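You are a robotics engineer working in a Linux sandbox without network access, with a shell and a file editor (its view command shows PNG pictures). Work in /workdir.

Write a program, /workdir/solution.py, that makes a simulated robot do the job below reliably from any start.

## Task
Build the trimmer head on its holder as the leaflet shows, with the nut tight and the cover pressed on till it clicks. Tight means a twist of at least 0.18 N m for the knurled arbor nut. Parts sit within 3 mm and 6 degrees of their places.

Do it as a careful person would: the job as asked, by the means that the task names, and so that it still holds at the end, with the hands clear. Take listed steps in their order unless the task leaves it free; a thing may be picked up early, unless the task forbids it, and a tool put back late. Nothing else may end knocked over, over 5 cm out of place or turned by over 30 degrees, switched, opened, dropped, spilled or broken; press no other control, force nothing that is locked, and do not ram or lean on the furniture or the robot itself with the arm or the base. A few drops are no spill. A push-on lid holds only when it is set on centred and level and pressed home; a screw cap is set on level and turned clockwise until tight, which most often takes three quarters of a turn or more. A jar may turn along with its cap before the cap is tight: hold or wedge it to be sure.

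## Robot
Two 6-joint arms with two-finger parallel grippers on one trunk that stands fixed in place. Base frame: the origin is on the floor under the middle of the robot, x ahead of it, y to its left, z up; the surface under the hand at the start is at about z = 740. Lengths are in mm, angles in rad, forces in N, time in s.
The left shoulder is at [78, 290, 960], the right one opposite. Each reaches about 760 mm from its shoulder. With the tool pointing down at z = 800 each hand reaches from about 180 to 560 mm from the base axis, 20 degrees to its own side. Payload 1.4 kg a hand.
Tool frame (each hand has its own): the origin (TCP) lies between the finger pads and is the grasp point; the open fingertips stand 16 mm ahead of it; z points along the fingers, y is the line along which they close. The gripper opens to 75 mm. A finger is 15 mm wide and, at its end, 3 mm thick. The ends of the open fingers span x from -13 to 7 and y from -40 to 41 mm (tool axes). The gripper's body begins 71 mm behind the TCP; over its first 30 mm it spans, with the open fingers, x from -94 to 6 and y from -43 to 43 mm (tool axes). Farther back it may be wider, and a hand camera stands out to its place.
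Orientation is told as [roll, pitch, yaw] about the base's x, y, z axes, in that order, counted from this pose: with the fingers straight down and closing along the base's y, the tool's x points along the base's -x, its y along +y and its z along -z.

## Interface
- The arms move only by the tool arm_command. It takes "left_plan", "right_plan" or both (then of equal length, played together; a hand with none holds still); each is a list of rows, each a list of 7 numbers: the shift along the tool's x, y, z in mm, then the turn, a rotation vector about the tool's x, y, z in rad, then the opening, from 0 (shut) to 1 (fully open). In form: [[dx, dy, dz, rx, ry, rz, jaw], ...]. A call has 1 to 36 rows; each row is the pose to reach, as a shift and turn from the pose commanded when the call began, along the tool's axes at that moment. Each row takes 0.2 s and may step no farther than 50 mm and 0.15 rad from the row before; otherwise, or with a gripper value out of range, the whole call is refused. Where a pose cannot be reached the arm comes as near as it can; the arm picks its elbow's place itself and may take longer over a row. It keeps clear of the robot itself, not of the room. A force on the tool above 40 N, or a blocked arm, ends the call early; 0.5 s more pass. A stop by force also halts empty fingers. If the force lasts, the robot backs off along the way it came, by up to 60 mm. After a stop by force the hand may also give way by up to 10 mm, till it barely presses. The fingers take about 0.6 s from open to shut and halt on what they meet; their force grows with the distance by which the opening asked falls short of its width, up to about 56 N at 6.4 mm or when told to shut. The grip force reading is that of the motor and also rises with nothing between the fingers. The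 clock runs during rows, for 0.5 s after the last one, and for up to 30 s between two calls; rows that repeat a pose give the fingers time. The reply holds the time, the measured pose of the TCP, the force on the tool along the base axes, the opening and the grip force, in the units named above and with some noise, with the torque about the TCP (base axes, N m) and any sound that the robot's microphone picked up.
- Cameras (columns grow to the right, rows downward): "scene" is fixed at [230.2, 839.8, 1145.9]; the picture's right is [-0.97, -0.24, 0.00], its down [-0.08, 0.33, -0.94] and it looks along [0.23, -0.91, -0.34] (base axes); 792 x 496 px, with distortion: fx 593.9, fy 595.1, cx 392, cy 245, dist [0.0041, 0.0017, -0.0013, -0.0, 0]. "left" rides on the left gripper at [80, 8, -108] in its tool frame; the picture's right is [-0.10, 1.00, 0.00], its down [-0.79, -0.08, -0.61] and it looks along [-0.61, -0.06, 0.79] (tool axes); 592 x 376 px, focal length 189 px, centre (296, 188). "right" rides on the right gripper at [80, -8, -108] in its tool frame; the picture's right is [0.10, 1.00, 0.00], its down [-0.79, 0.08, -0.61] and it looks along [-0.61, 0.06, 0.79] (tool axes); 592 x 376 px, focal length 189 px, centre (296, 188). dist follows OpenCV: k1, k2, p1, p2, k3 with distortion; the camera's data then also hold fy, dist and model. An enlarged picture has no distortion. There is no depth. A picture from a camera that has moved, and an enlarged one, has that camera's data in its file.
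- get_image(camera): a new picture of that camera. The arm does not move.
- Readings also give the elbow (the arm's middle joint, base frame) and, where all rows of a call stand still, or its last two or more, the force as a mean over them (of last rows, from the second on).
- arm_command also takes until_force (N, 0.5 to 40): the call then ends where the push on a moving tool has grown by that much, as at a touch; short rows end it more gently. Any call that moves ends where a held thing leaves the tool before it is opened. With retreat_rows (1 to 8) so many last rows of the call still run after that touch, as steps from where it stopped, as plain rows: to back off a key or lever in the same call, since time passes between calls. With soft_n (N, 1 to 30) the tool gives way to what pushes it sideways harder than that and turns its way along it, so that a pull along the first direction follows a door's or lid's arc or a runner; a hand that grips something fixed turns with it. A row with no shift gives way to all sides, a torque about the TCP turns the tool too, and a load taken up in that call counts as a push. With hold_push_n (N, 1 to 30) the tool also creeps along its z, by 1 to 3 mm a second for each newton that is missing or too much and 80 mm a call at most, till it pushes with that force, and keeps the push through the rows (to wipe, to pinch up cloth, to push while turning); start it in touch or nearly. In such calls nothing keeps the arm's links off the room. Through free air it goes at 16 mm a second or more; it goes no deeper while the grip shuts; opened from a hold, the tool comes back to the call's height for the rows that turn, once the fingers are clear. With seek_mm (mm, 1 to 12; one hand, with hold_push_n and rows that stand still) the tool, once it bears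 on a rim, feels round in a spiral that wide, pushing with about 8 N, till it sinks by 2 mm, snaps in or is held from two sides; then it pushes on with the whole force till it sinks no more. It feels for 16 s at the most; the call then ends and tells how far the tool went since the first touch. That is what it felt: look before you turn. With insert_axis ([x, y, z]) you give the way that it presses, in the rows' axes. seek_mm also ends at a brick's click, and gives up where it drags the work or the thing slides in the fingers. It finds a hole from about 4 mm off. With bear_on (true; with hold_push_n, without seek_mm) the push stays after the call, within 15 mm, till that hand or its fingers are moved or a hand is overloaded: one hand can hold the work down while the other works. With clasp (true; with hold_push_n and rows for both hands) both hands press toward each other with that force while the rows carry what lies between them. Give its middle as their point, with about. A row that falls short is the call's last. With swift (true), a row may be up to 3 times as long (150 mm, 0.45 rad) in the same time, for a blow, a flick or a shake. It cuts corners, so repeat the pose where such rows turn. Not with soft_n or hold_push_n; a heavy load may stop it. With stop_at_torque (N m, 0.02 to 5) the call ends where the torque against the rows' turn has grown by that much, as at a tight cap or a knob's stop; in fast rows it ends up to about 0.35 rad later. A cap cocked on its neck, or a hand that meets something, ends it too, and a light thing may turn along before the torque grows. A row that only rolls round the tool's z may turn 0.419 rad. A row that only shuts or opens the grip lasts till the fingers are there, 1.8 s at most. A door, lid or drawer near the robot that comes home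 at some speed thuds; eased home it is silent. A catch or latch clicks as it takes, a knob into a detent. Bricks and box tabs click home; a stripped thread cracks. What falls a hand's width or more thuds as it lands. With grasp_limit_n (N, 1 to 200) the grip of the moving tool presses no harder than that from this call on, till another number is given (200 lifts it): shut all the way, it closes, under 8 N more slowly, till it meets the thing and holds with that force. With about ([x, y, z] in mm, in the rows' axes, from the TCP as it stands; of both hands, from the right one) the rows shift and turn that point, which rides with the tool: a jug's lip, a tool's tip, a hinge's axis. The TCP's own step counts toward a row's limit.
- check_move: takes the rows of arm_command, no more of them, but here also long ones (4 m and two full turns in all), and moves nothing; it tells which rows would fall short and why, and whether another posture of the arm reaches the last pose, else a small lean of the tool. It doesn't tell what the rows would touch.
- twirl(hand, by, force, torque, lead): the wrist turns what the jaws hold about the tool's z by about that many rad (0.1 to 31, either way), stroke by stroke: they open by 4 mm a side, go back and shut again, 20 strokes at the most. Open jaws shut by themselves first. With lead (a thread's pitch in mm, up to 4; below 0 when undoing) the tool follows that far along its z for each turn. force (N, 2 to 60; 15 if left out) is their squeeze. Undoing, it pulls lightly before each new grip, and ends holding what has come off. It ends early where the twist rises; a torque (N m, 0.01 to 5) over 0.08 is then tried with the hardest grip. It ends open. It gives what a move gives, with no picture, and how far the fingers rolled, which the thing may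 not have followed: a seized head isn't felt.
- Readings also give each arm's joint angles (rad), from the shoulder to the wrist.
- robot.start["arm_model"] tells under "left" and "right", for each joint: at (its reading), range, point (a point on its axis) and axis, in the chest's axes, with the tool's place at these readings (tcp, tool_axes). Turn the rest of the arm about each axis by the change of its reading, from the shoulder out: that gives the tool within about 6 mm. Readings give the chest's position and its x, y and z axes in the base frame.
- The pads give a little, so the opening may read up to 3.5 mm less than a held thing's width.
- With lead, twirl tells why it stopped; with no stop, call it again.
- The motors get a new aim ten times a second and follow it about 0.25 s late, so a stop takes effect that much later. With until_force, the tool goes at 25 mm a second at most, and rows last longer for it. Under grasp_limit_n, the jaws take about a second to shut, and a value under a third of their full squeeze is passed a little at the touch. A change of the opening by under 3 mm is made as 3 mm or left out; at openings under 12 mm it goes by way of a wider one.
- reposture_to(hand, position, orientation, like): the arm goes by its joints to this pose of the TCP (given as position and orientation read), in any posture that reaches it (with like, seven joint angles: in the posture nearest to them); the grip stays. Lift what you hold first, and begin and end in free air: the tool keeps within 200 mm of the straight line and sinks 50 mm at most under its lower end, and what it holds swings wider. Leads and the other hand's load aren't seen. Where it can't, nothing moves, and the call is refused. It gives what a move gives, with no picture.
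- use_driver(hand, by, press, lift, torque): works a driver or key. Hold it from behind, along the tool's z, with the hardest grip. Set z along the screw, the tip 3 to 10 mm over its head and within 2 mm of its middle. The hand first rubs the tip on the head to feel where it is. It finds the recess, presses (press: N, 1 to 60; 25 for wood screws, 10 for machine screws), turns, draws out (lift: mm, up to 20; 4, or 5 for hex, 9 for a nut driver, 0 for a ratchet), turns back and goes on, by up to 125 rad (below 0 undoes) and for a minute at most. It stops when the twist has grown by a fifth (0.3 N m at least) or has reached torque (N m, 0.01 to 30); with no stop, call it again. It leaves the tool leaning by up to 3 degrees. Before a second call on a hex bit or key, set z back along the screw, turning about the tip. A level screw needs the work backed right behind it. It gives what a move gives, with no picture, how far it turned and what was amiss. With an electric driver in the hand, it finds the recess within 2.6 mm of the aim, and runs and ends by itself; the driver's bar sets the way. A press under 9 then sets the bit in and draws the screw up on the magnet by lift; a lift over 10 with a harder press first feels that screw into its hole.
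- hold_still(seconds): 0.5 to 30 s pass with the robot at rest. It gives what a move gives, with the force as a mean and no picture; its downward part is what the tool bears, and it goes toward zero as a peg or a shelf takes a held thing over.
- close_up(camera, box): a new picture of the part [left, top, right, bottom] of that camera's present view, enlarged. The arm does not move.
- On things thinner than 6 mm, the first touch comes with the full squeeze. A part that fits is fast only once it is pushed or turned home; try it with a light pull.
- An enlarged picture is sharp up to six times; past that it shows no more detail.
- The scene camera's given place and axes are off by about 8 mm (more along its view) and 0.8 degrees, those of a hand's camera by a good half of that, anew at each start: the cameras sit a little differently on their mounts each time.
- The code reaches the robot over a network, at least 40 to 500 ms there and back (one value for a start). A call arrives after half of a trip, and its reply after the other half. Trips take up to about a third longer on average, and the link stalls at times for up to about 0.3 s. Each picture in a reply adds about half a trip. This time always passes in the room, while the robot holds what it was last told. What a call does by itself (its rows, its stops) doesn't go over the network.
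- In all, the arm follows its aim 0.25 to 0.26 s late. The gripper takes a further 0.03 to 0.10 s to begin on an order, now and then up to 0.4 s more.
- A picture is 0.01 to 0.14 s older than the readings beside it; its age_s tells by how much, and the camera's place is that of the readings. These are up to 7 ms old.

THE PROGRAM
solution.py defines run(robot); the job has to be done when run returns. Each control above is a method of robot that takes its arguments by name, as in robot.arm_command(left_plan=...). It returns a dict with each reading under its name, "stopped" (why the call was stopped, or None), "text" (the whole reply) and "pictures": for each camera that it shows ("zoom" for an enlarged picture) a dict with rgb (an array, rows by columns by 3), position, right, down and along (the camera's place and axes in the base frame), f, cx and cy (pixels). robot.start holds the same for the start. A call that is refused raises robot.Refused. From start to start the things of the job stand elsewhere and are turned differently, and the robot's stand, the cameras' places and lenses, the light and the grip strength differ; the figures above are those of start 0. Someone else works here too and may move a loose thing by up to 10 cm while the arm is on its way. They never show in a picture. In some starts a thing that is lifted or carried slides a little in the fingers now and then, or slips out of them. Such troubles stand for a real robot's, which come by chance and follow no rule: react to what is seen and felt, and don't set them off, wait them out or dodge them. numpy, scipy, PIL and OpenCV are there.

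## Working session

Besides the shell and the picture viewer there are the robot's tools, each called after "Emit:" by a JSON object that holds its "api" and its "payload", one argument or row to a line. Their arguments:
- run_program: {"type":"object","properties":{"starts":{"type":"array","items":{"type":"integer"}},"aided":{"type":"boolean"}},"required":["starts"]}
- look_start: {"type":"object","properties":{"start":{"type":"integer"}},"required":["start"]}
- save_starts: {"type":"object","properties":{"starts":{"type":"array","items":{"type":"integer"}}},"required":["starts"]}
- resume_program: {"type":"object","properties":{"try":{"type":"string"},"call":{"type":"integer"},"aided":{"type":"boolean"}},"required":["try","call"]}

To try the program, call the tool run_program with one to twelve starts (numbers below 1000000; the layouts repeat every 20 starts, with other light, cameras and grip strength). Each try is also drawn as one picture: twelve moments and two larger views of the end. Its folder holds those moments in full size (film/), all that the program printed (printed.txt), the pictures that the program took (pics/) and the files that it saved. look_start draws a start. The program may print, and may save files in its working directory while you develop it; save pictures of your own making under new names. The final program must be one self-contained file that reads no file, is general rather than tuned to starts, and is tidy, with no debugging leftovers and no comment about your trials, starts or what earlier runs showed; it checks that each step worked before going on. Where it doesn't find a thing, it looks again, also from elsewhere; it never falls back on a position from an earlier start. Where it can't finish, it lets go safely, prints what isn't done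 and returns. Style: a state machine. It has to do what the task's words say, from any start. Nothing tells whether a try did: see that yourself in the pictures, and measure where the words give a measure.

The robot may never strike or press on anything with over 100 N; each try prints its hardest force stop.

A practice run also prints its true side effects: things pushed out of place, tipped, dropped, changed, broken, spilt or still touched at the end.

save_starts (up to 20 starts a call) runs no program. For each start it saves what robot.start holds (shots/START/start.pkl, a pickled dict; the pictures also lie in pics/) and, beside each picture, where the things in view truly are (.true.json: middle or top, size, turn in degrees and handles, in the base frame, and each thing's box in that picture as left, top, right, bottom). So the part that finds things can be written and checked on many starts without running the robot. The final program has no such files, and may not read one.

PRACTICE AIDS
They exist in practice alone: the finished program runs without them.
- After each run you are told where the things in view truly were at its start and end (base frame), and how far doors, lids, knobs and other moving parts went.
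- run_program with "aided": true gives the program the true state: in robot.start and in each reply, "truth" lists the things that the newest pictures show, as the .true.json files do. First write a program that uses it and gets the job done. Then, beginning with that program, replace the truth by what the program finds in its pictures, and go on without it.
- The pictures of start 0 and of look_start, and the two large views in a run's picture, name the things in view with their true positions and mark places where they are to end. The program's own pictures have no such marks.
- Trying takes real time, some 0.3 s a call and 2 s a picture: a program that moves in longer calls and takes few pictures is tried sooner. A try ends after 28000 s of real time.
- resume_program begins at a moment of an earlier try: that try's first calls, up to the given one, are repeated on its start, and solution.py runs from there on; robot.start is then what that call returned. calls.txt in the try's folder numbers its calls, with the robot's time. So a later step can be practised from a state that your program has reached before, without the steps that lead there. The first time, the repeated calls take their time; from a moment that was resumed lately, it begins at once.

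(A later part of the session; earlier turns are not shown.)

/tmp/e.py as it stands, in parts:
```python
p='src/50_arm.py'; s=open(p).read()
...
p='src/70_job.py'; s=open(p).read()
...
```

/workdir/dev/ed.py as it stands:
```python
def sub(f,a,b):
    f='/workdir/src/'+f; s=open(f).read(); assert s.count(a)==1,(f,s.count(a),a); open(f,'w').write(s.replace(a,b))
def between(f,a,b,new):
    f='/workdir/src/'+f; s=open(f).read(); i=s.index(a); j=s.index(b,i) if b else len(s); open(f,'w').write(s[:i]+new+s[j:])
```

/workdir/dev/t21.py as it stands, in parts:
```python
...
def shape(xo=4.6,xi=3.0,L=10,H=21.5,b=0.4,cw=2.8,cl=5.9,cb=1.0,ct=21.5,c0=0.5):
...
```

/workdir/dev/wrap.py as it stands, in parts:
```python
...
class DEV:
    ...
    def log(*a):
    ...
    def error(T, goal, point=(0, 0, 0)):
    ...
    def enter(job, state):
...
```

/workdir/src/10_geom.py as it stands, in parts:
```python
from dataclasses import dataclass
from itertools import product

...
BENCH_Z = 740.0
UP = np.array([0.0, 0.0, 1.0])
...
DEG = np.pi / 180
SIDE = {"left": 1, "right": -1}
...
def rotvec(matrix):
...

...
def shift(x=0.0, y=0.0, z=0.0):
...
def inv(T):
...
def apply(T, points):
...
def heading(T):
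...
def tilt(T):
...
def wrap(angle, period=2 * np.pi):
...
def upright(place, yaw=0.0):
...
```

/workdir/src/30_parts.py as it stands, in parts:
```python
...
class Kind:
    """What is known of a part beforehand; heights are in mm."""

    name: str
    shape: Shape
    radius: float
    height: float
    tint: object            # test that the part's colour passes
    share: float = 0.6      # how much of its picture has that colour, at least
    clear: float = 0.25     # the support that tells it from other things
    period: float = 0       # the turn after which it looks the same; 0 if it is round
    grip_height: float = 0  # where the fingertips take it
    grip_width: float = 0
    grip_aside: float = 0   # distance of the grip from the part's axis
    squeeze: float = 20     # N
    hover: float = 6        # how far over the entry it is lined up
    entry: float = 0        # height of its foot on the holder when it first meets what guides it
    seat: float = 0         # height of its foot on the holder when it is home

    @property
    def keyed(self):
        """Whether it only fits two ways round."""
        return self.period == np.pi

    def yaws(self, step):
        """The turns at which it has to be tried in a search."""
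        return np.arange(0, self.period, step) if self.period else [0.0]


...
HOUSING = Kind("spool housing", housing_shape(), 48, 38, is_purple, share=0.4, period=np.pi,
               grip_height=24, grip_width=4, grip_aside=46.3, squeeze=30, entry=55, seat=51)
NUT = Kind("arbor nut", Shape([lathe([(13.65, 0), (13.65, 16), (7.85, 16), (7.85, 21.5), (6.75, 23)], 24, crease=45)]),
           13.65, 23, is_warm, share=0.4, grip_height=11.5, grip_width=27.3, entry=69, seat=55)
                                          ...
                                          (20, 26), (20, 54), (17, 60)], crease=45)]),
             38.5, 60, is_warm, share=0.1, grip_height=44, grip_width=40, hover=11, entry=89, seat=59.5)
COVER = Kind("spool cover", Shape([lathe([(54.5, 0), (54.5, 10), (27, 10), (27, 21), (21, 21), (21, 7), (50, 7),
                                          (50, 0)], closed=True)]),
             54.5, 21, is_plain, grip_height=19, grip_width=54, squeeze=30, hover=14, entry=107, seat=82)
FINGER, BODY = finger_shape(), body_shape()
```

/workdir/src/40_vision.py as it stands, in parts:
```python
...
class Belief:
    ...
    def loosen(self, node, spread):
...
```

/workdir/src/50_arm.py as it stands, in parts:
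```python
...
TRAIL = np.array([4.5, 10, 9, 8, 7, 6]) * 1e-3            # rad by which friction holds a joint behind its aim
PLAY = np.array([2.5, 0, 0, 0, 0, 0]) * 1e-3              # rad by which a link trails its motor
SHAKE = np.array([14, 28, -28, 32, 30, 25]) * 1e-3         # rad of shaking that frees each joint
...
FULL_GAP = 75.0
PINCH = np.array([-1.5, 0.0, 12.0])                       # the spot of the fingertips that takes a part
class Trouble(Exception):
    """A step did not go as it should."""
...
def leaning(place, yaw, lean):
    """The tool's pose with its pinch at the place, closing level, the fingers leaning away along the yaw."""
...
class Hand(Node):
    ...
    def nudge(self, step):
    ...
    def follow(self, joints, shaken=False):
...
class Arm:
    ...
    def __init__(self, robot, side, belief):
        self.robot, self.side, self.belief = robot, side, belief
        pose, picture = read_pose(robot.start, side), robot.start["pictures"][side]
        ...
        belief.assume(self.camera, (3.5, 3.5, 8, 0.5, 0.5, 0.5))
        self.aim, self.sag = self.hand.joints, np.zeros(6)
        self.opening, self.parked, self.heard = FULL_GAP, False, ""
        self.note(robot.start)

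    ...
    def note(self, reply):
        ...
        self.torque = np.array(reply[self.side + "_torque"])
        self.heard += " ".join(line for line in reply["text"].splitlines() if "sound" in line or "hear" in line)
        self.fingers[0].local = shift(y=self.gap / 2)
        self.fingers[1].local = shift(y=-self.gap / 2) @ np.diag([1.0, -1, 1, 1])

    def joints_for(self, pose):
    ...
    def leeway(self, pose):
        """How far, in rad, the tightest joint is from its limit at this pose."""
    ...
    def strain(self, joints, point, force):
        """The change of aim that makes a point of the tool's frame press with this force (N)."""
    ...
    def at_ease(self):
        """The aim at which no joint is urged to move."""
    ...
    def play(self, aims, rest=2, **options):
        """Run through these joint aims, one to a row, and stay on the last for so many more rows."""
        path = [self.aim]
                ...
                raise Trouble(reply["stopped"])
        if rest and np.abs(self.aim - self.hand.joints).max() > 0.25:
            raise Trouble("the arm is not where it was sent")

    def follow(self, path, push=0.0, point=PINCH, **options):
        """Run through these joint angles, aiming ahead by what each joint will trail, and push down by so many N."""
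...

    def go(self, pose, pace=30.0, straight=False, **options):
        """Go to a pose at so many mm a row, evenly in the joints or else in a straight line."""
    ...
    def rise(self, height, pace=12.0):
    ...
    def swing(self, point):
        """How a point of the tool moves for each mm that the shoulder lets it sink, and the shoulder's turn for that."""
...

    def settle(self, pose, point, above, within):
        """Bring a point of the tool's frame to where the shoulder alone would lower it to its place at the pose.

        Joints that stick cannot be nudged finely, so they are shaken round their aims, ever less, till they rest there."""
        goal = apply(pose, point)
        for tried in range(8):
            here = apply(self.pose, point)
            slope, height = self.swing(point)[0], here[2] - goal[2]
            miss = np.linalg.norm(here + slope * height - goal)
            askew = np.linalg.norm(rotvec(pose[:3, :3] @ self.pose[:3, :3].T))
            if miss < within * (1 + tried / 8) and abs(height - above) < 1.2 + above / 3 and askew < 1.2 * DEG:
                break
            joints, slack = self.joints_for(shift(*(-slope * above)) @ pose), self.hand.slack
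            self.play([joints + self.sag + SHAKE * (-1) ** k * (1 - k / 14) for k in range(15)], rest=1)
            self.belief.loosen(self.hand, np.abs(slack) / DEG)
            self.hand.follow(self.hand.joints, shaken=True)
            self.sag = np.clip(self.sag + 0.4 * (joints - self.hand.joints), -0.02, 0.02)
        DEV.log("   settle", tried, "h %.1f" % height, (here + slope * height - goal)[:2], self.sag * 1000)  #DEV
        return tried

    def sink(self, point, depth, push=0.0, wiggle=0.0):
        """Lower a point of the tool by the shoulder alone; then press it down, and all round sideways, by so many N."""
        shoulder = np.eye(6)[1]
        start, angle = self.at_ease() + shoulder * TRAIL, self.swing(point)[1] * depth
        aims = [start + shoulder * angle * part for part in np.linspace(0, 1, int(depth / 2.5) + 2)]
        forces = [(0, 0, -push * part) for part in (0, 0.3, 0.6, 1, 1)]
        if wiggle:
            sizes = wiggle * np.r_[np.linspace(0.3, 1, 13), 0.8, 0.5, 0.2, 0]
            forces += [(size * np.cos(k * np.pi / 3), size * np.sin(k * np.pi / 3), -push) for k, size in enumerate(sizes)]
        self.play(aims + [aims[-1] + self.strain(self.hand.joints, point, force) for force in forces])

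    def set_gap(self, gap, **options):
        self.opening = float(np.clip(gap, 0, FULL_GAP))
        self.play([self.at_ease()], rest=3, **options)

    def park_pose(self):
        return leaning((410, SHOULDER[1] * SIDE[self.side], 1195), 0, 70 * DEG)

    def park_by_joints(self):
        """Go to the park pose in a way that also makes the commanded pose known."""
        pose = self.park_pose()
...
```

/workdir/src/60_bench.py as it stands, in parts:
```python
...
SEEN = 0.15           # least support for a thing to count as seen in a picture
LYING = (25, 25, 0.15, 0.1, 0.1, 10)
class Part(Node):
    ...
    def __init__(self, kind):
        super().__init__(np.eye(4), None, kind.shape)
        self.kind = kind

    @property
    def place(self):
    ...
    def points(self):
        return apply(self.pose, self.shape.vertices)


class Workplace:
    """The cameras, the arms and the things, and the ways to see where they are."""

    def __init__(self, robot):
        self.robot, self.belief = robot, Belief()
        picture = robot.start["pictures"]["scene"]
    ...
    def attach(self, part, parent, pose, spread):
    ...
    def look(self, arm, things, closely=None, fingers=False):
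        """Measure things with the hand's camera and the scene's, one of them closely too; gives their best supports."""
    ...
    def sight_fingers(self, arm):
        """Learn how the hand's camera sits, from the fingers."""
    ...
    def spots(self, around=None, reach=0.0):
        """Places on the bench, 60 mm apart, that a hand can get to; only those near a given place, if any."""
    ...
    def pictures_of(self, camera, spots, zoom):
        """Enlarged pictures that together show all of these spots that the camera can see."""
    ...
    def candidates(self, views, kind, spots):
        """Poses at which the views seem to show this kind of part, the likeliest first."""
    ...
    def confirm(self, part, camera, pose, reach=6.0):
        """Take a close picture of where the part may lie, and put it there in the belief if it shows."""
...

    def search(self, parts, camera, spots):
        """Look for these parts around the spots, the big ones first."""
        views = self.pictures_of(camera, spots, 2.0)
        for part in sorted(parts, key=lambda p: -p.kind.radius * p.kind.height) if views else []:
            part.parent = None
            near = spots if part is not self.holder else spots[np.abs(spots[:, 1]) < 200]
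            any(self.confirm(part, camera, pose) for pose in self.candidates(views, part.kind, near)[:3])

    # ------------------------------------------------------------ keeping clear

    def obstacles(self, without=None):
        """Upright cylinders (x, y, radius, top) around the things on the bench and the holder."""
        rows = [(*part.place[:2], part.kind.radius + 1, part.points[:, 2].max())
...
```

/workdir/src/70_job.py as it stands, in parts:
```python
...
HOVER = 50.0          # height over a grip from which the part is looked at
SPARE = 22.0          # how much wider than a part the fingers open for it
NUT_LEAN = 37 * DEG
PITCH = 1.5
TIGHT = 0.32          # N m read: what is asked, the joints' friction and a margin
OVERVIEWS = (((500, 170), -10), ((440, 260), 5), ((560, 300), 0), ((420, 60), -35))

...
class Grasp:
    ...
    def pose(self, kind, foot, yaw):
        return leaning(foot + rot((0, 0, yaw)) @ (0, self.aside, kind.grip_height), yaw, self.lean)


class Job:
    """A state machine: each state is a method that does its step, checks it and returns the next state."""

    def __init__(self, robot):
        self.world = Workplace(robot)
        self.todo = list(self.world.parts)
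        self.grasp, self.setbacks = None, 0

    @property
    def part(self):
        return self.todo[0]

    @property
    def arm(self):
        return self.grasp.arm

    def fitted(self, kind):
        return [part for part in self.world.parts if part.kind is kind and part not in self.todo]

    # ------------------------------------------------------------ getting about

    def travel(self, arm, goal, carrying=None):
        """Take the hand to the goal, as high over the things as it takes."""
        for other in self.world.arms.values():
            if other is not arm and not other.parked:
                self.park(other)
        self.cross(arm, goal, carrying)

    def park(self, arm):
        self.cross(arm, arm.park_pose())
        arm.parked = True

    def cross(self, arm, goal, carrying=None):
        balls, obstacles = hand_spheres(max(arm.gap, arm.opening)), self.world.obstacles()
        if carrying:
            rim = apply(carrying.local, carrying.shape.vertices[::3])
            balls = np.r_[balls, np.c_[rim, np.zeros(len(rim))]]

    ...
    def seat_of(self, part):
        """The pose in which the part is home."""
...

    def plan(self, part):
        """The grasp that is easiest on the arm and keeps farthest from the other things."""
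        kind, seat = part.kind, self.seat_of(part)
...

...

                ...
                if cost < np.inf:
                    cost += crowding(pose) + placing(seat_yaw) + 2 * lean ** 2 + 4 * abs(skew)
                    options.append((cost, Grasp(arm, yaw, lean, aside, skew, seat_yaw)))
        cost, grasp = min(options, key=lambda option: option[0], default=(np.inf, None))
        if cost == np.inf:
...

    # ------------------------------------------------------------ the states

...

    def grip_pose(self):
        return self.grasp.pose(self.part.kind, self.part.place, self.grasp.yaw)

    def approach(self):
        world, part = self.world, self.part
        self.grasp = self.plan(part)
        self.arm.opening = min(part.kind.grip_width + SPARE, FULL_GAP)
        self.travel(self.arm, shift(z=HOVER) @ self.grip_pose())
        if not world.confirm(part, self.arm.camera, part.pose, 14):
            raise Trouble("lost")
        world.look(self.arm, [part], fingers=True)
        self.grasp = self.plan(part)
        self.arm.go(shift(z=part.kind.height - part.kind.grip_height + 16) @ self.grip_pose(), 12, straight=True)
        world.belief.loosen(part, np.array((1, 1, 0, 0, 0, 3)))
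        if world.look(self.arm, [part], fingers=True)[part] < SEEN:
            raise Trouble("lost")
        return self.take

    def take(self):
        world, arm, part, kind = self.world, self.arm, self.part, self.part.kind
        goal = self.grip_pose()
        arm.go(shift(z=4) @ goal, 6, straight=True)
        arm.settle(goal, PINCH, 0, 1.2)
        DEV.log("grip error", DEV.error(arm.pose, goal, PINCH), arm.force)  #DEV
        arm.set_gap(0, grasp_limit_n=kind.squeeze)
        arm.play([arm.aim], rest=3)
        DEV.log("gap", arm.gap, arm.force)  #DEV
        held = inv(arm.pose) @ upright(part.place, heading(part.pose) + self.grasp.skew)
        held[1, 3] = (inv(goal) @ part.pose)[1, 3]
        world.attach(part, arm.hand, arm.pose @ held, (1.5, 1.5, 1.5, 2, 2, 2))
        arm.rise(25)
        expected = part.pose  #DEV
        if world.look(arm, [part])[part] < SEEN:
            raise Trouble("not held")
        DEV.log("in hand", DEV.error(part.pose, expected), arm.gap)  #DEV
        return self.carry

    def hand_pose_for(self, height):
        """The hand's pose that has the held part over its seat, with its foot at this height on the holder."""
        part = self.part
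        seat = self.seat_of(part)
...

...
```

```bash
cd /workdir; grep -h "gap \|take:" runs/016_start3/log.txt | head -8; grep -h "wind" runs/022_start3/log.txt | tail -22 | cut -c1-120; grep -h "reply:" runs/*/log.txt | sed 's/^\[[^]]*\]//' | sort | uniq -c | sort -rn | head | cut -c1-260
```

```text
[41 75s] == take:cup
[48 89s] gap 55.4 [-0.76 -0.39  0.15]
[80 133s] == take:housing
[84 140s] gap 3.9 [ 0.82 -0.04  0.12]
[143 228s] == take:nut
[149 241s] gap 26.4 [ 0.17 -0.05 -0.02]
[261 535s]   wind [ 0.2 -1.1  3.9 -0.4 -0.2 -0.2] [-1.2  2.   0.9] -0.05 41.7
[263 541s]   wind [-0.4 -1.4  2.2 -0.1 -0.   0. ] [-4.7  1.5  0. ] 0.02 26.1
[265 547s]   wind [-0.2 -0.5  2.9 -0.2 -0.1 -0.2] [-4.2  4.   0.4] -0.05 40.9
[272 562s]   wind [-0.2 -1.6  2.6 -0.1 -0.1 -0. ] [-0.1  0.5 -0.2] 0.01 25.9
[274 568s]   wind [ 0.3  0.3  4.5 -0.4 -0.3 -0.1] [-4.6  3.6 -0.6] 0.01 40.9
[277 574s]   wind [ 0.6  0.4  6.5 -0.3 -0.5  0.7] [ 2.2 -2.5  2.4] 0.07 25.6
[278 575s]   wind [ 0.6  0.   6.3 -0.2 -0.7  0.6] [ 1.9 -3.2  3.6] 0.06 25.6
[279 577s]   wind [ 1.4 -0.4  6.1 -0.3 -0.5  0.2] [ 0.4 -1.9  3.5] 0.07 25.6
[280 578s]   wind [ 1.2 -0.7  5.8 -0.2 -0.3  0.4] [ 1.3 -1.8  3.8] 0.07 25.6
[281 580s]   wind [ 1.1 -1.   6.2 -0.3 -0.6  0.1] [ 3.2 -2.2  3.4] 0.05 25.6
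[282 582s]   wind [ 1.2 -1.4  5.8 -0.2 -0.3  0.4] [ 0.4 -1.   2.6] 0.03 25.6
[283 583s]   wind [ 1.  -1.6  5.  -0.3 -0.2  0.5] [-1.9  1.  -0.2] 0.05 25.6
[284 585s]   wind [ 0.6 -2.   4.8 -0.4 -0.3  0.3] [-3.6  2.   1.1] 0.07 25.6
[285 586s]   wind [ 0.4 -2.1  4.9 -0.6 -0.4  0.6] [-2.7  0.3  0.5] 0.06 25.6
[286 588s]   wind [ 0.1 -2.   4.6 -0.7 -0.3  0.1] [-2.3  0.5  0.7] 0.06 25.6
[287 590s]   wind [ 0.1 -2.   4.7 -0.3 -0.1  0.1] [-4.5 -0.1  0.6] 0.06 25.6
[288 591s]   wind [-0.3 -2.3  4.5 -0.7 -0.2  0.7] [-2.5  0.  -0.3] 0.11 25.6
[290 597s]   wind [-0.   0.4  4.6 -0.4 -0.3  0.1] [-3.5  3.7  0.8] 0.03 41.5
[294 608s]   wind [-0.7 -0.4 -1.9 -0.3  0.1  1. ] [ 2.3 -3.4  0.3] 0.17 26.6
[295 610s]   wind [-2.4 -0.6 -2.3 -0.1  0.4  0.5] [ 1.6 -2.7  1.6] 0.06 25.9
[296 612s]   wind [-3.2 -0.4 -2.2 -0.6  0.4  1.9] [ 2.  -3.5  1.3] 0.38 25.9
[297 613s]   wind [-5.1  0.1 -2.2 -0.1  0.6  1.7] [ 0.2 -2.9  0.8] 0.34 26.4
      1    reply: ['stopped in row 21 (left hand): the held thing left the tool; the commanded pose is now the measured one']
      1    reply: ['heard: snap']
```

```bash
cd /workdir; PYTHONPATH=dev python - <<'E'
from ed import *
# ---- parts
sub('30_parts.py','''    hover: float = 6        # how far over the entry it is lined up
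''','''    hover: float = 6        # how far over the entry it is lined up
    play: float = 0.6       # how closely it has to be lined up
''')
sub('30_parts.py','share=0.1, grip_height=44, grip_width=40, hover=11,','share=0.05, grip_height=44, grip_width=40, hover=11, play=1,')
sub('30_parts.py','hover=14,','hover=14, play=1.2,')
# ---- arm
sub('50_arm.py','''        if rest and np.abs(self.aim - self.hand.joints).max() > 0.25:
            raise Trouble("the arm is not where it was sent")
''','')
sub('50_arm.py','''        self.aim, self.sag = self.hand.joints, np.zeros(6)
        self.opening, self.parked, self.heard = FULL_GAP, False, ""
''','''        self.aim, self.sag, self.empty_sag = self.hand.joints, np.zeros(6), np.zeros(6)
        self.opening, self.parked, self.clicked = FULL_GAP, False, False
''')
sub('50_arm.py','''        self.heard += " ".join(line for line in reply["text"].splitlines() if "sound" in line or "hear" in line)
''','''        self.clicked |= bool(re.search("heard.*(snap|click)", reply["text"]))
''')
sub('10_geom.py','from dataclasses import dataclass\n','import re\nfrom dataclasses import dataclass, replace\n')
between('50_arm.py','    def follow(self, path','    def go(','''    def follow(self, path, push=0.0, point=PINCH, rest=2):
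        """Run through these joint angles, aiming ahead by what each joint will trail, and push down by so many N."""
        ways = np.tanh(np.diff([self.hand.joints + self.hand.slack, *path], axis=0) / 0.0005)
        strains = [self.strain(joints, point, -push * UP) for joints in path]
        self.play(np.array(path) + self.sag + ways * (TRAIL + PLAY) + strains, rest)
        if np.abs(path[-1] - self.hand.joints).max() > 0.25:
            raise Trouble("the arm is not where it was sent")

    def learn_sag(self, joints, gain):
        """Take it to heart by how much the joints have missed these angles."""
        self.sag = np.clip(self.sag + gain * (joints - self.hand.joints), -0.02, 0.02)

''')
between('50_arm.py','    def settle(','    def park_pose','''    def settle(self, pose, point, above, within):
        """Bring a point of the tool's frame to where the shoulder alone would lower it to its place at the pose.

        Joints that stick cannot be nudged finely, so they are shaken round their aims, ever less, till they rest there.
        Tells whether the arm had to move."""
        goal = apply(pose, point)
        for tried in range(8):
            here = apply(self.pose, point)
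            slope, height = self.swing(point)[0], here[2] - goal[2]
            miss = np.linalg.norm(here + slope * height - goal)
            askew = np.linalg.norm(rotvec(pose[:3, :3] @ self.pose[:3, :3].T))
            if miss < within * (1 + tried / 8) and abs(height - above) < 1.2 + above / 3 and askew < 1.2 * DEG:
                break
            joints, slack = self.joints_for(shift(*(-slope * above)) @ pose), self.hand.slack
            self.play([joints + self.sag + SHAKE * (-1) ** k * (1 - k / 14) for k in range(15)], rest=1)
            self.belief.loosen(self.hand, np.abs(slack) / DEG)
            self.hand.follow(self.hand.joints, shaken=True)
            self.learn_sag(joints, 0.4)
        DEV.log("   settle", tried, "h %.1f" % height, (here + slope * height - goal)[:2], self.sag * 1000)  #DEV
        return tried > 0

    def sink(self, point, depth):
        """Lower a point of the tool by the shoulder alone, so that the other joints stay as they are."""
        shoulder = np.eye(6)[1]
        start, angle = self.at_ease() + shoulder * TRAIL, self.swing(point)[1] * depth
        self.play([start + shoulder * angle * part for part in np.linspace(0, 1, int(abs(depth) / 2.5) + 2)], rest=3)

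    def bear(self, point, push, wiggle=0.0):
        """Press a point of the tool down, and all round sideways, by so many N."""
        forces = [(0, 0, -push * part) for part in (0.3, 0.6, 0.85, 1, 1)]
        if wiggle:
            sizes = wiggle * np.r_[np.linspace(0.3, 1, 13), 0.8, 0.5, 0.2, 0]
            forces += [(size * np.cos(k * np.pi / 3), size * np.sin(k * np.pi / 3), -push) for k, size in enumerate(sizes)]
        self.play([self.at_ease() + self.strain(self.hand.joints, point, force) for force in forces], rest=3)

    def relax(self):
        for _ in range(2):
            self.play([self.at_ease()])

    def set_gap(self, gap, **options):
        self.opening = float(np.clip(gap, 0, FULL_GAP))
        self.play([self.at_ease()], rest=3, **options)

''')
# ---- bench
sub('60_bench.py','''        self.kind = kind
''','''        self.kind = kind
        self.refuted = []       # places where the scene's camera took something else for it
''')
between('60_bench.py','    def search(','    # ------------------------------------------------------------ keeping','''    def search(self, parts, camera, spots):
        """Look for these parts around the spots, the big ones first; one that does not show stays as it was."""
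        views = self.pictures_of(camera, spots, 2.0)
        for part in sorted(parts, key=lambda p: -p.kind.radius * p.kind.height) if views else []:
            before, part.parent = part.parent, None
            near = spots if part is not self.holder else spots[np.abs(spots[:, 1]) < 200]
            poses = [pose for pose in self.candidates(views, part.kind, near) if camera is not self.scene
                     or all(np.linalg.norm(pose[:3, 3] - place) > 20 for place in part.refuted)]
            if not any(self.confirm(part, camera, pose) for pose in poses[:3]):
                part.parent = before

''')
# ---- job
between('70_job.py','class Job:','    # ------------------------------------------------------------ getting about','''class Job:
    """A state machine: each state is a method that does its step, checks it and returns the next state."""

    def __init__(self, robot):
        self.robot, self.world = robot, Workplace(robot)
        self.todo = list(self.world.parts)
        self.calibrated = False
        self.begin_part()

    def begin_part(self):
        self.grasp = None       # how the part at hand is taken
        self.origin = None      # the hand's pose that took it off the bench
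        self.fastened = False   # whether the nut was felt tight, or the cover heard to click
        self.tried = []         # grasps that came to nothing
        self.setbacks = self.landings = 0

    @property
    def part(self):
        return self.todo[0]

    @property
    def arm(self):
        return self.grasp.arm

    def fitted(self, kind):
        return [part for part in self.world.parts if part.kind is kind and part not in self.todo]

''')
sub('70_job.py','''    def park(self, arm):
        self.cross(arm, arm.park_pose())
        arm.parked = True
''','''    def park(self, arm):
        self.cross(arm, arm.park_pose())
        arm.park_by_joints()

    def park_both(self):
        for arm in self.world.arms.values():
            if not arm.parked:
                self.park(arm)
''')
sub('70_job.py','''        for other in self.world.arms.values():
            if other is not arm and not other.parked:''','''        for other in self.world.arms.values():
            if other is not arm and not other.parked:''')
sub('70_job.py','''2 * lean ** 2 + 4 * abs(skew)
''','''2 * lean ** 2 + 4 * abs(skew)
                    cost += 0.3 * sum(old.arm is arm and abs(old.yaw - yaw) < 15 * DEG for old in self.tried)
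''')
between('70_job.py','    # ------------------------------------------------------------ the states',None,'''    def grip_pose(self):
        return self.grasp.pose(self.part.kind, self.part.place, self.grasp.yaw)

    def hand_pose_for(self, height):
        """The hand's pose that has the held part over its seat, with its foot at this height on the holder."""
        part = self.part
        seat = self.seat_of(part)
        yaw = self.grasp.seat_yaw + heading(leaning((0, 0, 0), 0, self.grasp.lean) @ part.local)
        if part.kind.keyed:
            yaw += wrap(heading(seat) - yaw, np.pi)
        return upright(seat[:3, 3] + UP * (height - part.kind.seat), yaw) @ inv(part.local)

    # ------------------------------------------------------------ how the part at hand stands

    def height(self):
        """How high the part's foot is on the holder."""
        return self.part.place[2] - self.world.holder.place[2]

    def miss(self):
        """How far the part's foot is from being over its seat."""
        return np.linalg.norm((self.part.place - self.seat_of(self.part)[:3, 3])[:2])

    def is_entered(self):
        return self.height() < self.part.kind.entry - 2

    def is_upright_over_seat(self):
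        part = self.part
        twist = wrap(heading(part.pose) - heading(self.seat_of(part)), np.pi) * part.kind.keyed
        return self.miss() < 2.5 and tilt(part.pose) < 5 * DEG and abs(twist) < 5 * DEG

    def is_home(self):
        return self.is_upright_over_seat() and abs(self.height() - self.part.kind.seat) < 2

    def is_gripped(self):
        return self.arm.opening == 0 and abs(self.arm.gap - self.part.kind.grip_width) < min(self.part.kind.grip_width / 2, 4)

    def sight(self, marks):
        """Measure the part along with these things; tells whether it shows, if need be some way from where it was."""
        world, part = self.world, self.part
        closely = part if marks and part.kind.radius < 20 else None
        for spread, least in (((0.3, 0.3, 0.3, 0.5, 0.5, 0.5), 1.25), ((4, 4, 4, 6, 6, 6), 0.9)):
            world.belief.loosen(part, np.array(spread))
            if world.look(self.arm, marks + [part], closely)[part] > least * part.kind.clear:
                return True
        return False

    def watch(self):
        """Measure the part against the holder."""
        if not self.sight([self.world.holder] + self.fitted(HOUSING)):
            raise Trouble(f"the {self.part.kind.name} is not where it should be")
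        DEV.log("watch h %.1f" % self.height(), (self.part.place - self.seat_of(self.part)[:3, 3])[:2], "tilt %.1f" % (tilt(self.part.pose) / DEG), self.arm.force)  #DEV

    def seek(self, part):
        """Look for a thing with the hands' cameras, from one place after another."""
        world = self.world
        for arm, ((x, y), yaw) in product(world.arms.values(), OVERVIEWS):
            if not part.parent:
                sign, arm.opening = SIDE[arm.side], FULL_GAP
                self.travel(arm, leaning((x, y * sign, BENCH_Z + 160), yaw * sign * DEG, 25 * DEG))
                world.search([part], arm.camera, world.spots(arm.pose[:3, 3], 230))
        if not part.parent:
            raise Trouble(f"the {part.kind.name} is nowhere to be seen")

    # ------------------------------------------------------------ states: getting ready

    def survey(self):
        world = self.world
        for arm in world.arms.values():
            arm.park_by_joints()
        world.search(world.parts + [world.holder], world.scene, world.spots())
        self.seek(world.holder)
        return self.calibrate

    def calibrate(self):
        """Each hand looks at its fingers and at the holder from two sides, which shows its true pose."""
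        world, holder = self.world, self.world.holder
        for side in ("right", "left"):
            arm, sign = world.arms[side], SIDE[side]
            for (x, y, z), yaw, lean, gap in (((-45, 45, 150), -35, 28, FULL_GAP), ((-20, 10, 125), 5, 38, 20)):
                arm.opening = gap
                self.travel(arm, leaning(holder.place + (x, y * sign, z), yaw * sign * DEG, lean * DEG))
                world.sight_fingers(arm)
                if world.look(arm, [holder], fingers=True)[holder] < SEEN:
                    holder.lose()
                    raise Trouble(f"the {side} hand does not see the holder")
        self.calibrated = True
        return self.find

    # ------------------------------------------------------------ states: fetching a part

    def find(self):
        world, part = self.world, self.part
        if not part.parent:
            self.park_both()
            world.search(self.todo, world.scene, world.spots())
        if not part.parent and self.origin is not None and self.shows_on_seat():
            return self.check
        self.seek(part)
        return self.approach

    def shows_on_seat(self):
        """Whether a part that has left the hand lies at its seat."""
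        world, part, seat = self.world, self.part, self.seat_of(self.part)
        self.arm.opening = FULL_GAP
        self.travel(self.arm, shift(z=HOVER + 10) @ self.grasp.pose(part.kind, seat[:3, 3], self.grasp.seat_yaw))
        for height in (part.kind.seat, (part.kind.seat + part.kind.entry) / 2, part.kind.entry):
            world.attach(part, world.holder, shift(z=height - part.kind.seat) @ seat, (2, 2, 3, 3, 3, 3))
            if self.sight([world.holder] + self.fitted(HOUSING)):
                return True
        part.parent = None
        return False

    def approach(self):
        """Come down over the part in two stages, measuring it anew at each."""
        world, part, kind = self.world, self.part, self.part.kind
        self.grasp = self.plan(part)
        self.arm.opening = min(kind.grip_width + SPARE, FULL_GAP)
        self.travel(self.arm, shift(z=HOVER) @ self.grip_pose())
        if not world.confirm(part, self.arm.camera, part.pose, 14):
            part.lose()
            raise Trouble(f"the {kind.name} is not where it was seen")
        world.look(self.arm, [part], fingers=True)
        grasp = self.plan(part)
        if grasp.arm is not self.arm or abs(grasp.yaw - self.grasp.yaw) > 20 * DEG or grasp.aside != self.grasp.aside:
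            self.grasp = self.plan(part, like=self.grasp)
        else:
            self.grasp = grasp
        self.arm.go(shift(z=kind.height - kind.grip_height + 16) @ self.grip_pose(), 12, straight=True)
        world.belief.loosen(part, np.array((1, 1, 0, 0, 0, 3)))
        if world.look(self.arm, [part], fingers=True)[part] < 0.9 * kind.clear:
            part.parent = None
            raise Trouble(f"the {kind.name} is gone from under the hand")
        self.origin = self.grip_pose()
        return self.take

    def take(self):
        world, arm, part, kind = self.world, self.arm, self.part, self.part.kind
        goal = self.grip_pose()
        arm.go(shift(z=4) @ goal, 6, straight=True)
        arm.settle(goal, PINCH, 0, 1.2)
        DEV.log("grip error", DEV.error(arm.pose, goal, PINCH), arm.force)  #DEV
        arm.set_gap(0, grasp_limit_n=kind.squeeze)
        arm.play([arm.aim], rest=3)
        DEV.log("gap", arm.gap, arm.force)  #DEV
        held = inv(arm.pose) @ upright(part.place, heading(part.pose) + self.grasp.skew)
        held[1, 3] = (inv(goal) @ part.pose)[1, 3]
        world.attach(part, arm.hand, arm.pose @ held, (1.5, 1.5, 1.5, 2, 2, 2))
        arm.empty_sag, arm.clicked, self.landings = arm.sag, False, 0
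        if not self.is_gripped():
            raise Trouble(f"the fingers have not got the {kind.name}")
        arm.rise(25)
        expected = part.pose  #DEV
        if not self.sight([]):
            raise Trouble(f"the {kind.name} has not come along")
        DEV.log("in hand", DEV.error(part.pose, expected), arm.gap)  #DEV
        return self.carry

    def carry(self):
        kind = self.part.kind
        self.travel(self.arm, self.hand_pose_for(kind.entry + kind.hover + 16), self.part)
        for housing in self.fitted(HOUSING):
            self.world.belief.loosen(housing, np.array((0.7, 0.7, 0.2, 0.3, 0.3, 2)))
        self.watch()
        return self.align

    # ------------------------------------------------------------ states: fitting a part

    def align(self):
        arm, part, kind = self.arm, self.part, self.part.kind
        arm.go(self.hand_pose_for(kind.entry + kind.hover + 2), 6, straight=True)
        for looked in range(4):
            moved = arm.settle(self.hand_pose_for(kind.entry), part.local[:3, 3], kind.hover, kind.play * (1 + looked / 6))
            if looked and not moved:
                break
            self.watch()
        return self.insert

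    def insert(self):
        """Lower the part into what guides it, and work it loose where it catches."""
        arm, kind, foot = self.arm, self.part.kind, self.part.local[:3, 3]
        arm.sink(foot, self.height() - kind.entry + 6)
        DEV.log("sunk h %.1f" % self.height(), "%.1f" % self.miss(), arm.force)  #DEV
        if not self.is_entered():
            arm.bear(foot, 3, wiggle=2)
            DEV.log("wiggled h %.1f" % self.height(), "%.1f" % self.miss(), arm.force)  #DEV
        while self.is_entered() and self.height() > kind.seat + 1:
            before = self.height()
            arm.go(self.hand_pose_for(max(before - 8, kind.seat)), 3, straight=True, push=1, point=foot)
            DEV.log("lower h %.1f" % self.height(), "%.1f" % self.miss(), arm.force)  #DEV
            if self.height() > before - 1.5:
                arm.bear(foot, 3, wiggle=2)
                DEV.log("wiggled h %.1f" % self.height(), "%.1f" % self.miss(), arm.force)  #DEV
                if self.height() > before - 1.5:
                    break
        self.watch()
        if not (self.is_entered() and self.is_upright_over_seat()):
            return self.lift_off
        return self.start_thread if kind is NUT else self.press

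    def lift_off(self):
        self.landings += 1
        if self.landings > 5:
            raise Trouble(f"the {self.part.kind.name} does not go in")
        self.arm.rise(max(self.part.kind.entry - self.height(), 0) + 10, 5)
        self.watch()
        return self.align

    def press(self):
        """Push ever harder till the part is home and, if it is the cover, has clicked."""
        arm, part = self.arm, self.part
        pushes = [8, 14, 20, 26, 32] if part.kind is COVER else [6, 12, 18, 24]
        while not (self.is_home() and (arm.clicked or part.kind is not COVER)):
            if not pushes or not self.is_upright_over_seat():
                return self.lift_off
            arm.bear(part.local[:3, 3], pushes.pop(0), wiggle=0 if self.is_home() else 2)
            DEV.log("pressed h %.1f" % self.height(), "%.1f" % self.miss(), arm.force, arm.clicked)  #DEV
            arm.relax()
            self.watch()
        self.fastened = True
        return self.release

    def release(self):
        world, arm, part = self.world, self.arm, self.part
        world.attach(part, world.holder, part.pose, (1, 1, 2, 1.5, 1.5, 2))
        arm.set_gap(part.kind.grip_width + 10)
        arm.sag = arm.empty_sag
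        arm.rise(part.kind.entry - part.kind.seat + 25)
        self.watch()
        return self.check

    def check(self):
        """With the hand off it, the part has to be home."""
        if not (self.is_home() and (self.fastened or self.part.kind not in (NUT, COVER))):
            self.count_setback(f"the {self.part.kind.name} is not home")
            return self.retake
        self.todo.pop(0)
        self.begin_part()
        return self.find if self.todo else self.finish

    def retake(self):
        """Come down again over a part that lies on the holder."""
        part = self.part
        self.grasp = replace(self.grasp, yaw=self.grasp.seat_yaw, skew=0)
        self.arm.opening = min(part.kind.grip_width + 14, FULL_GAP)
        self.travel(self.arm, shift(z=HOVER) @ self.grip_pose())
        self.watch()
        if part.kind is NUT and self.is_entered() and self.is_upright_over_seat():
            self.arm.go(self.nut_pose(self.grasp.yaw), 6, straight=True)
            return self.screw
        return self.take

    # ------------------------------------------------------------ states: the nut

    def nut_pose(self, yaw):
        return leaning(self.part.place + UP * (NUT.grip_height - 1), yaw, NUT_LEAN)

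    def stroke_ends(self):
        """The hand's yaws between which it can turn the nut clockwise."""
        yaws = [yaw for yaw in np.arange(-120, 121, 3) * DEG if self.arm.leeway(self.nut_pose(yaw)) > 0.3]
        if len(yaws) < 10:
            raise Trouble("the hand has no room to turn the nut")
        return yaws[-1], yaws[0]

    def wind(self, end, step=0.11, push=0.0):
        """Turn the hand about the nut's axis to this yaw; gives the twist against it."""
        arm = self.arm
        yaws = np.linspace(self.grasp.yaw, end, int(abs(end - self.grasp.yaw) / step) + 2)[1:]
        self.grasp.yaw = end
        arm.follow([arm.joints_for(self.nut_pose(yaw)) for yaw in yaws], push, rest=2)
        DEV.log("  wind", DEV.error(arm.pose, self.nut_pose(end), PINCH), arm.force, arm.torque[2], arm.gap)  #DEV
        return arm.torque[2]

    def wind_back(self, end):
        """Let go of the nut and turn the open hand back to this yaw."""
        arm = self.arm
        arm.set_gap(NUT.grip_width + 14)
        self.wind(end)
        arm.learn_sag(arm.joints_for(self.nut_pose(end)), 0.4)
        if np.linalg.norm(apply(arm.pose, PINCH) - apply(self.nut_pose(end), PINCH)) > 3:
            arm.settle(self.nut_pose(end), PINCH, 0, 2)

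    def start_thread(self):
        world, nut = self.world, self.part
        place = self.seat_of(nut)[:3, 3] + UP * (self.height() - NUT.seat)
        world.attach(nut, world.holder, upright(place), (0.5, 0.5, 2, 1, 1, 1))
        self.grasp.yaw, self.arm.sag = self.grasp.seat_yaw, self.arm.empty_sag
        self.wind(self.stroke_ends()[1], push=2)
        return self.screw

    def screw(self):
        """Run the nut down some strokes, and see that it follows."""
        arm, nut = self.arm, self.part
        high, low = self.stroke_ends()
        drop = PITCH * (high - low) / (2 * np.pi)
        before = np.inf
        while True:
            self.wind_back(high)
            self.world.belief.loosen(nut, np.array((0, 0, 1.5, 0, 0, 0)))
            self.watch()
            stalled, before = self.height() > before - drop, self.height()
            if before < NUT.seat + (2 if stalled else 0.6):
                return self.tighten
            if stalled:
                self.count_setback("the nut does not take the thread")
                return self.take
            for stroke in range(int(np.clip((before - NUT.seat) / drop, 1, 5))):
                if stroke:
                    self.wind_back(high)
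                arm.set_gap(0, grasp_limit_n=NUT.squeeze)
                self.wind(low, push=1)
                nut.nudge(np.r_[0, 0, -drop, 0, 0, 0])

    def tighten(self):
        """Turn on in small steps till the twist, less what the empty hand reads there, is well over what is asked."""
        arm = self.arm
        high, low = self.stroke_ends()
        yaws = np.arange(high, low, -10 * DEG)[1:]
        idle = [self.wind(yaw, 0.05) for yaw in yaws]
        for _ in range(8):
            self.wind_back(high)
            arm.set_gap(0, grasp_limit_n=38)
            firm = 0
            for yaw, friction in zip(yaws, idle):
                firm += self.wind(yaw, 0.05, push=1) > max(friction, np.median(idle)) + TIGHT
                if firm == 2:
                    self.fastened = True
                    return self.release
        raise Trouble("the nut does not get tight")

    # ------------------------------------------------------------ states: mishaps and the end

    def count_setback(self, reason):
        print("setback:", reason)
        DEV.log("SETBACK", reason)  #DEV
        self.setbacks += 1

    def put_back(self):
        """Set the held part down on the bench where it was taken."""
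        arm, part = self.arm, self.part
        lowest = apply(self.origin @ part.local, part.shape.vertices)[:, 2].min()
        pose = shift(z=self.world.bench.pose[2, 3] - lowest) @ self.origin
        self.travel(arm, shift(z=15) @ pose, part)
        arm.go(pose, 4, straight=True, push=1)
        self.world.attach(part, self.world.bench, upright(part.place, heading(part.pose)), LYING)

    def let_go(self):
        """Leave the part safely and get the hand clear."""
        arm, part = self.arm, self.part
        if part.parent is arm.hand and self.is_gripped() and self.sight([]):
            self.put_back()
        if part.parent is arm.hand:
            part.parent = None
        arm.set_gap(max(arm.gap, part.kind.grip_width + 14))
        arm.sag = arm.empty_sag
        self.park(arm)

    def recover(self):
        if not self.calibrated:
            self.park_both()
            return self.survey
        if self.grasp:
            self.tried.append(replace(self.grasp))
            self.let_go()
        return self.retake if self.part.parent is self.world.holder else self.find

    def give_up(self):
        print("not done:", ", ".join(part.kind.name for part in self.todo))
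        if self.grasp:
            self.let_go()
        self.park_both()

    def finish(self):
        self.park_both()
        print("the trimmer head is built")

    def run(self, state=None):
        state = state or self.survey
        while state:
            DEV.enter(self, state)  #DEV
            try:
                state = state()
            except (Trouble, self.robot.Refused) as trouble:
                self.count_setback(trouble)
                state = None if state in (self.give_up, self.finish) else self.recover
            if state and self.setbacks > PATIENCE:
                state = self.give_up


def run(robot):
    Job(robot).run()
''')
sub('70_job.py','''TIGHT = 0.32          # N m read: what is asked, the joints' friction and a margin
''','''TIGHT = 0.25          # N m: the 0.18 that is asked and a margin
PATIENCE = 8          # setbacks with one part before the job is given up
''')
sub('70_job.py','''        grasp = self.plan(part)
        if grasp.arm is not self.arm or abs(grasp.yaw - self.grasp.yaw) > 20 * DEG or grasp.aside != self.grasp.aside:
            self.grasp = self.plan(part, like=self.grasp)
        else:
            self.grasp = grasp
''','''        before, self.grasp = self.grasp, self.plan(part, like=self.grasp)
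        if not self.grasp.resembles(before):
            self.travel(self.arm, shift(z=HOVER) @ self.grip_pose())
''')
sub('70_job.py','''    def plan(self, part):
        """The grasp that is easiest on the arm and keeps farthest from the other things."""''','''    def plan(self, part, like=None):
        """The grasp that is easiest on the arm and keeps farthest from the other things; rather one like the given."""''')
sub('70_job.py','''                    cost += 0.3 * sum(old.arm is arm and abs(old.yaw - yaw) < 15 * DEG for old in self.tried)
                    options.append((cost, Grasp(arm, yaw, lean, aside, skew, seat_yaw)))
''','''                    option = Grasp(arm, yaw, lean, aside, skew, seat_yaw)
                    cost += 0.3 * sum(map(option.resembles, self.tried)) - 1.5 * option.resembles(like)
                    options.append((cost, option))
''')
sub('70_job.py','''yaw, self.lean)

''','''yaw, self.lean)

    def resembles(self, other):
        return bool(other) and (other.arm, other.aside) == (self.arm, self.aside) and abs(other.yaw - self.yaw) < 15 * DEG

''')
sub('70_job.py','''        self.arm.opening = min(kind.grip_width + SPARE, FULL_GAP)
        self.travel(self.arm, shift(z=HOVER) @ self.grip_pose())
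        if not world''','''        self.hover(SPARE)
        if not world''')
sub('70_job.py','''resembles(before):
            self.travel(self.arm, shift(z=HOVER) @ self.grip_pose())
''','''resembles(before):
            self.hover(SPARE)
''')
sub('70_job.py','''        self.arm.opening = min(part.kind.grip_width + 14, FULL_GAP)
        self.travel(self.arm, shift(z=HOVER) @ self.grip_pose())
''','''        self.hover(14)
''')
sub('70_job.py','''    def hand_pose_for(''','''    def hover(self, spare):
        """Go over the part with the fingers open by so much more than its width."""
        self.arm.opening = min(self.part.kind.grip_width + spare, FULL_GAP)
        self.travel(self.arm, shift(z=HOVER) @ self.grip_pose())

    def hand_pose_for(''')
sub('60_bench.py','''        return apply(self.pose, self.shape.vertices)

''','''        return apply(self.pose, self.shape.vertices)

    def lose(self, place):
        """It has turned out not to be at this place."""
        self.refuted.append(place)
        self.parent = None

''')
sub('70_job.py','holder.lose()','holder.lose(holder.place)')
sub('70_job.py','''        if not world.confirm(part, self.arm.camera, part.pose, 14):
            part.lose()''','''        expected = part.pose
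        if not world.confirm(part, self.arm.camera, expected, 14):
            part.lose(expected[:3, 3])''')
sub('60_bench.py','# places where the scene\'s camera took something else for it','# places at which the scene\'s camera is no longer believed to see it')
E
grep -n "Refused" dev/wrap.py; ./build.sh
```

```text
6:    def __init__(s, robot): s.r = robot; s.start = robot.start; s.Refused = robot.Refused; s.n = 0
```

```bash
cd /workdir; du -sh runs; ls -la runs/026_start3/*.pkl | head -2; df -h . | tail -1
```

```text
2.2G	runs
-rw-r--r-- 1 agent agent 12642966 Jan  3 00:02 runs/026_start3/s382.pkl
-rw-r--r-- 1 agent agent 12642936 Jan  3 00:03 runs/026_start3/s391.pkl
/dev/vda        252G  3.7G   78G   5% /
```

Emit:
{"api": "run_program", "payload": {
  "starts": [40,41,42,44]
}}

```text
start 40: the program ran to its end; ended at 998 s after 549 calls; force stops 0; side effects: none; picture: runs/029_start40/film.png
truly, at the start (base frame, mm): guard cup middle [448.0, 108.0, 746.0], turned -91.0 degrees; spool housing middle [482.0, 333.0, 759.0], turned -50.0 degrees; line eyelet middle [545.0, 173.0, 751.0], turned -68.0 degrees; line eyelet middle [665.0, 86.0, 751.0], turned -74.0 degrees; spool spring middle [521.0, -133.0, 752.0], turned -92.0 degrees; wound spool middle [449.0, -283.0, 771.0], turned -116.0 degrees; knurled arbor nut middle [415.0, -178.0, 751.0], turned -53.0 degrees; spool cover middle [615.0, -283.0, 750.0], turned -111.0 degrees
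truly, at the end (base frame, mm): guard cup middle [550.0, 0.0, 784.0], turned -92.0 degrees; spool housing middle [550.0, 0.0, 810.0], turned -88.0 degrees; line eyelet middle [552.0, -45.0, 818.0], turned -88.0 degrees; line eyelet middle [548.0, 45.0, 818.0], turned -88.0 degrees; spool spring middle [549.0, -1.0, 823.0], turned -72.0 degrees; wound spool middle [550.0, 0.0, 831.0], turned -86.0 degrees; knurled arbor nut middle [550.0, 0.0, 806.0], turned -25.0 degrees; spool cover middle [550.0, 0.0, 833.0], turned -80.0 degrees
the trimmer head is built

start 41: the program ran to its end; ended at 1105 s after 511 calls; force stops 0; side effects: none; picture: runs/029_start41/film.png
truly, at the start (base frame, mm): guard cup middle [358.0, 84.0, 746.0], turned -53.0 degrees; spool housing middle [411.0, 304.0, 759.0], turned -51.0 degrees; line eyelet middle [471.0, 197.0, 751.0], turned -100.0 degrees; line eyelet middle [584.0, 145.0, 751.0], turned -64.0 degrees; spool spring middle [421.0, -19.0, 752.0], turned -71.0 degrees; wound spool middle [466.0, -265.0, 771.0], turned -100.0 degrees; knurled arbor nut middle [440.0, -165.0, 751.0], turned -115.0 degrees; spool cover middle [673.0, -280.0, 750.0], turned -126.0 degrees
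truly, at the end (base frame, mm): guard cup middle [550.0, 0.0, 784.0], turned -65.0 degrees; spool housing middle [550.0, 0.0, 810.0], turned -88.0 degrees; line eyelet middle [551.0, -46.0, 818.0], turned -88.0 degrees; line eyelet middle [549.0, 45.0, 818.0], turned -88.0 degrees; spool spring middle [549.0, 0.0, 823.0], turned -55.0 degrees; wound spool middle [550.0, 0.0, 831.0], turned -76.0 degrees; knurled arbor nut middle [550.0, 0.0, 806.0], turned -92.0 degrees; spool cover middle [550.0, 0.0, 833.0], turned -97.0 degrees
the trimmer head is built

start 42: the program ran to its end; ended at 961 s after 544 calls; force stops 0; side effects: none; picture: runs/029_start42/film.png
truly, at the start (base frame, mm): guard cup middle [407.0, 183.0, 746.0], turned -107.0 degrees; spool housing middle [432.0, 313.0, 759.0], turned -100.0 degrees; line eyelet middle [575.0, 210.0, 751.0], turned -106.0 degrees; line eyelet middle [551.0, 107.0, 751.0], turned -101.0 degrees; spool spring middle [527.0, -137.0, 752.0], turned -84.0 degrees; wound spool middle [405.0, -234.0, 771.0], turned -83.0 degrees; knurled arbor nut middle [378.0, -30.0, 751.0], turned -106.0 degrees; spool cover middle [556.0, -314.0, 750.0], turned -99.0 degrees
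truly, at the end (base frame, mm): guard cup middle [549.0, 0.0, 784.0], turned -136.0 degrees; spool housing middle [550.0, 0.0, 810.0], turned -88.0 degrees; line eyelet middle [548.0, 45.0, 818.0], turned -88.0 degrees; line eyelet middle [551.0, -46.0, 818.0], turned -88.0 degrees; spool spring middle [549.0, 0.0, 823.0], turned -56.0 degrees; wound spool middle [549.0, -1.0, 831.0], turned -59.0 degrees; knurled arbor nut middle [550.0, 0.0, 806.0], turned -107.0 degrees; spool cover middle [550.0, 0.0, 833.0], turned -71.0 degrees
the trimmer head is built

start 44: the program ran to its end; ended at 1225 s after 581 calls; force stops 1, the hardest at 40 N; side effects: none; picture: runs/029_start44/film.png
truly, at the start (base frame, mm): guard cup middle [350.0, 112.0, 746.0], turned -96.0 degrees; spool housing middle [471.0, 319.0, 759.0], turned -75.0 degrees; line eyelet middle [591.0, 117.0, 751.0], turned -93.0 degrees; line eyelet middle [491.0, 94.0, 751.0], turned -112.0 degrees; spool spring middle [464.0, -71.0, 752.0], turned -58.0 degrees; wound spool middle [408.0, -275.0, 771.0], turned -109.0 degrees; knurled arbor nut middle [495.0, -195.0, 751.0], turned -126.0 degrees; spool cover middle [615.0, -232.0, 750.0], turned -93.0 degrees
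truly, at the end (base frame, mm): guard cup middle [550.0, 0.0, 784.0], turned -123.0 degrees; spool housing middle [550.0, 0.0, 810.0], turned -89.0 degrees; line eyelet middle [550.0, 45.0, 818.0], turned -90.0 degrees; line eyelet middle [551.0, -45.0, 818.0], turned -89.0 degrees; spool spring middle [549.0, 0.0, 823.0], turned -66.0 degrees; wound spool middle [550.0, 0.0, 831.0], turned -88.0 degrees; knurled arbor nut middle [550.0, 0.0, 806.0], turned -99.0 degrees; spool cover middle [550.0, 0.0, 833.0], turned -72.0 degrees
setback: stopped in row 16 (right hand): the force on the tool passed its limit at 40 N (the readings are from after the stop); the commanded pose is now the measured one
the trimmer head is built
```

```bash
cd /workdir; for d in runs/029_*; do echo $d; grep "SETBACK\|reply\|Error" $d/log.txt | cut -c1-170 | head -20; tail -1 $d/log.txt | cut -c1-40; done
```

```text
runs/029_start40
[539 984s]   reply: ['heard: snap']
[549 998s] cpu 75 [('holder', [548.1, 8.
runs/029_start41
[501 1088s]   reply: ['heard: snap']
[511 1105s] cpu 70 [('holder', [546.0, -
runs/029_start42
[534 948s]   reply: ['heard: snap']
[544 961s] cpu 72 [('holder', [550.7, -1
runs/029_start44
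[276 634s]   reply: ['stops so far: 1, the hardest at 40 N', 'stopped in row 16 (right hand): the force on the tool passed its limit at 40 N (the readings are from after 
[276 634s] SETBACK stopped in row 16 (right hand): the force on the tool passed its limit at 40 N (the readings are from after the stop); the commanded pose is now the me
[277 636s]   reply: ['stops so far: 1, the hardest at 40 N']
[278 637s]   reply: ['stops so far: 1, the hardest at 40 N']
[279 642s]   reply: ['stops so far: 1, the hardest at 40 N']
[280 644s]   reply: ['stops so far: 1, the hardest at 40 N']
[281 649s]   reply: ['stops so far: 1, the hardest at 40 N']
[285 653s]   reply: ['stops so far: 1, the hardest at 40 N']
[286 655s]   reply: ['stops so far: 1, the hardest at 40 N']
[287 658s]   reply: ['stops so far: 1, the hardest at 40 N']
[288 662s]   reply: ['stops so far: 1, the hardest at 40 N']
[289 666s]   reply: ['stops so far: 1, the hardest at 40 N']
[293 670s]   reply: ['stops so far: 1, the hardest at 40 N']
[294 672s]   reply: ['stops so far: 1, the hardest at 40 N']
[295 674s]   reply: ['stops so far: 1, the hardest at 40 N']
[296 676s]   reply: ['stops so far: 1, the hardest at 40 N']
[297 678s]   reply: ['stops so far: 1, the hardest at 40 N']
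[298 680s]   reply: ['stops so far: 1, the hardest at 40 N']
[299 682s]   reply: ['stops so far: 1, the hardest at 40 N']
[300 684s]   reply: ['stops so far: 1, the hardest at 40 N']
[581 1225s] cpu 74 [('holder', [538.5, -
```

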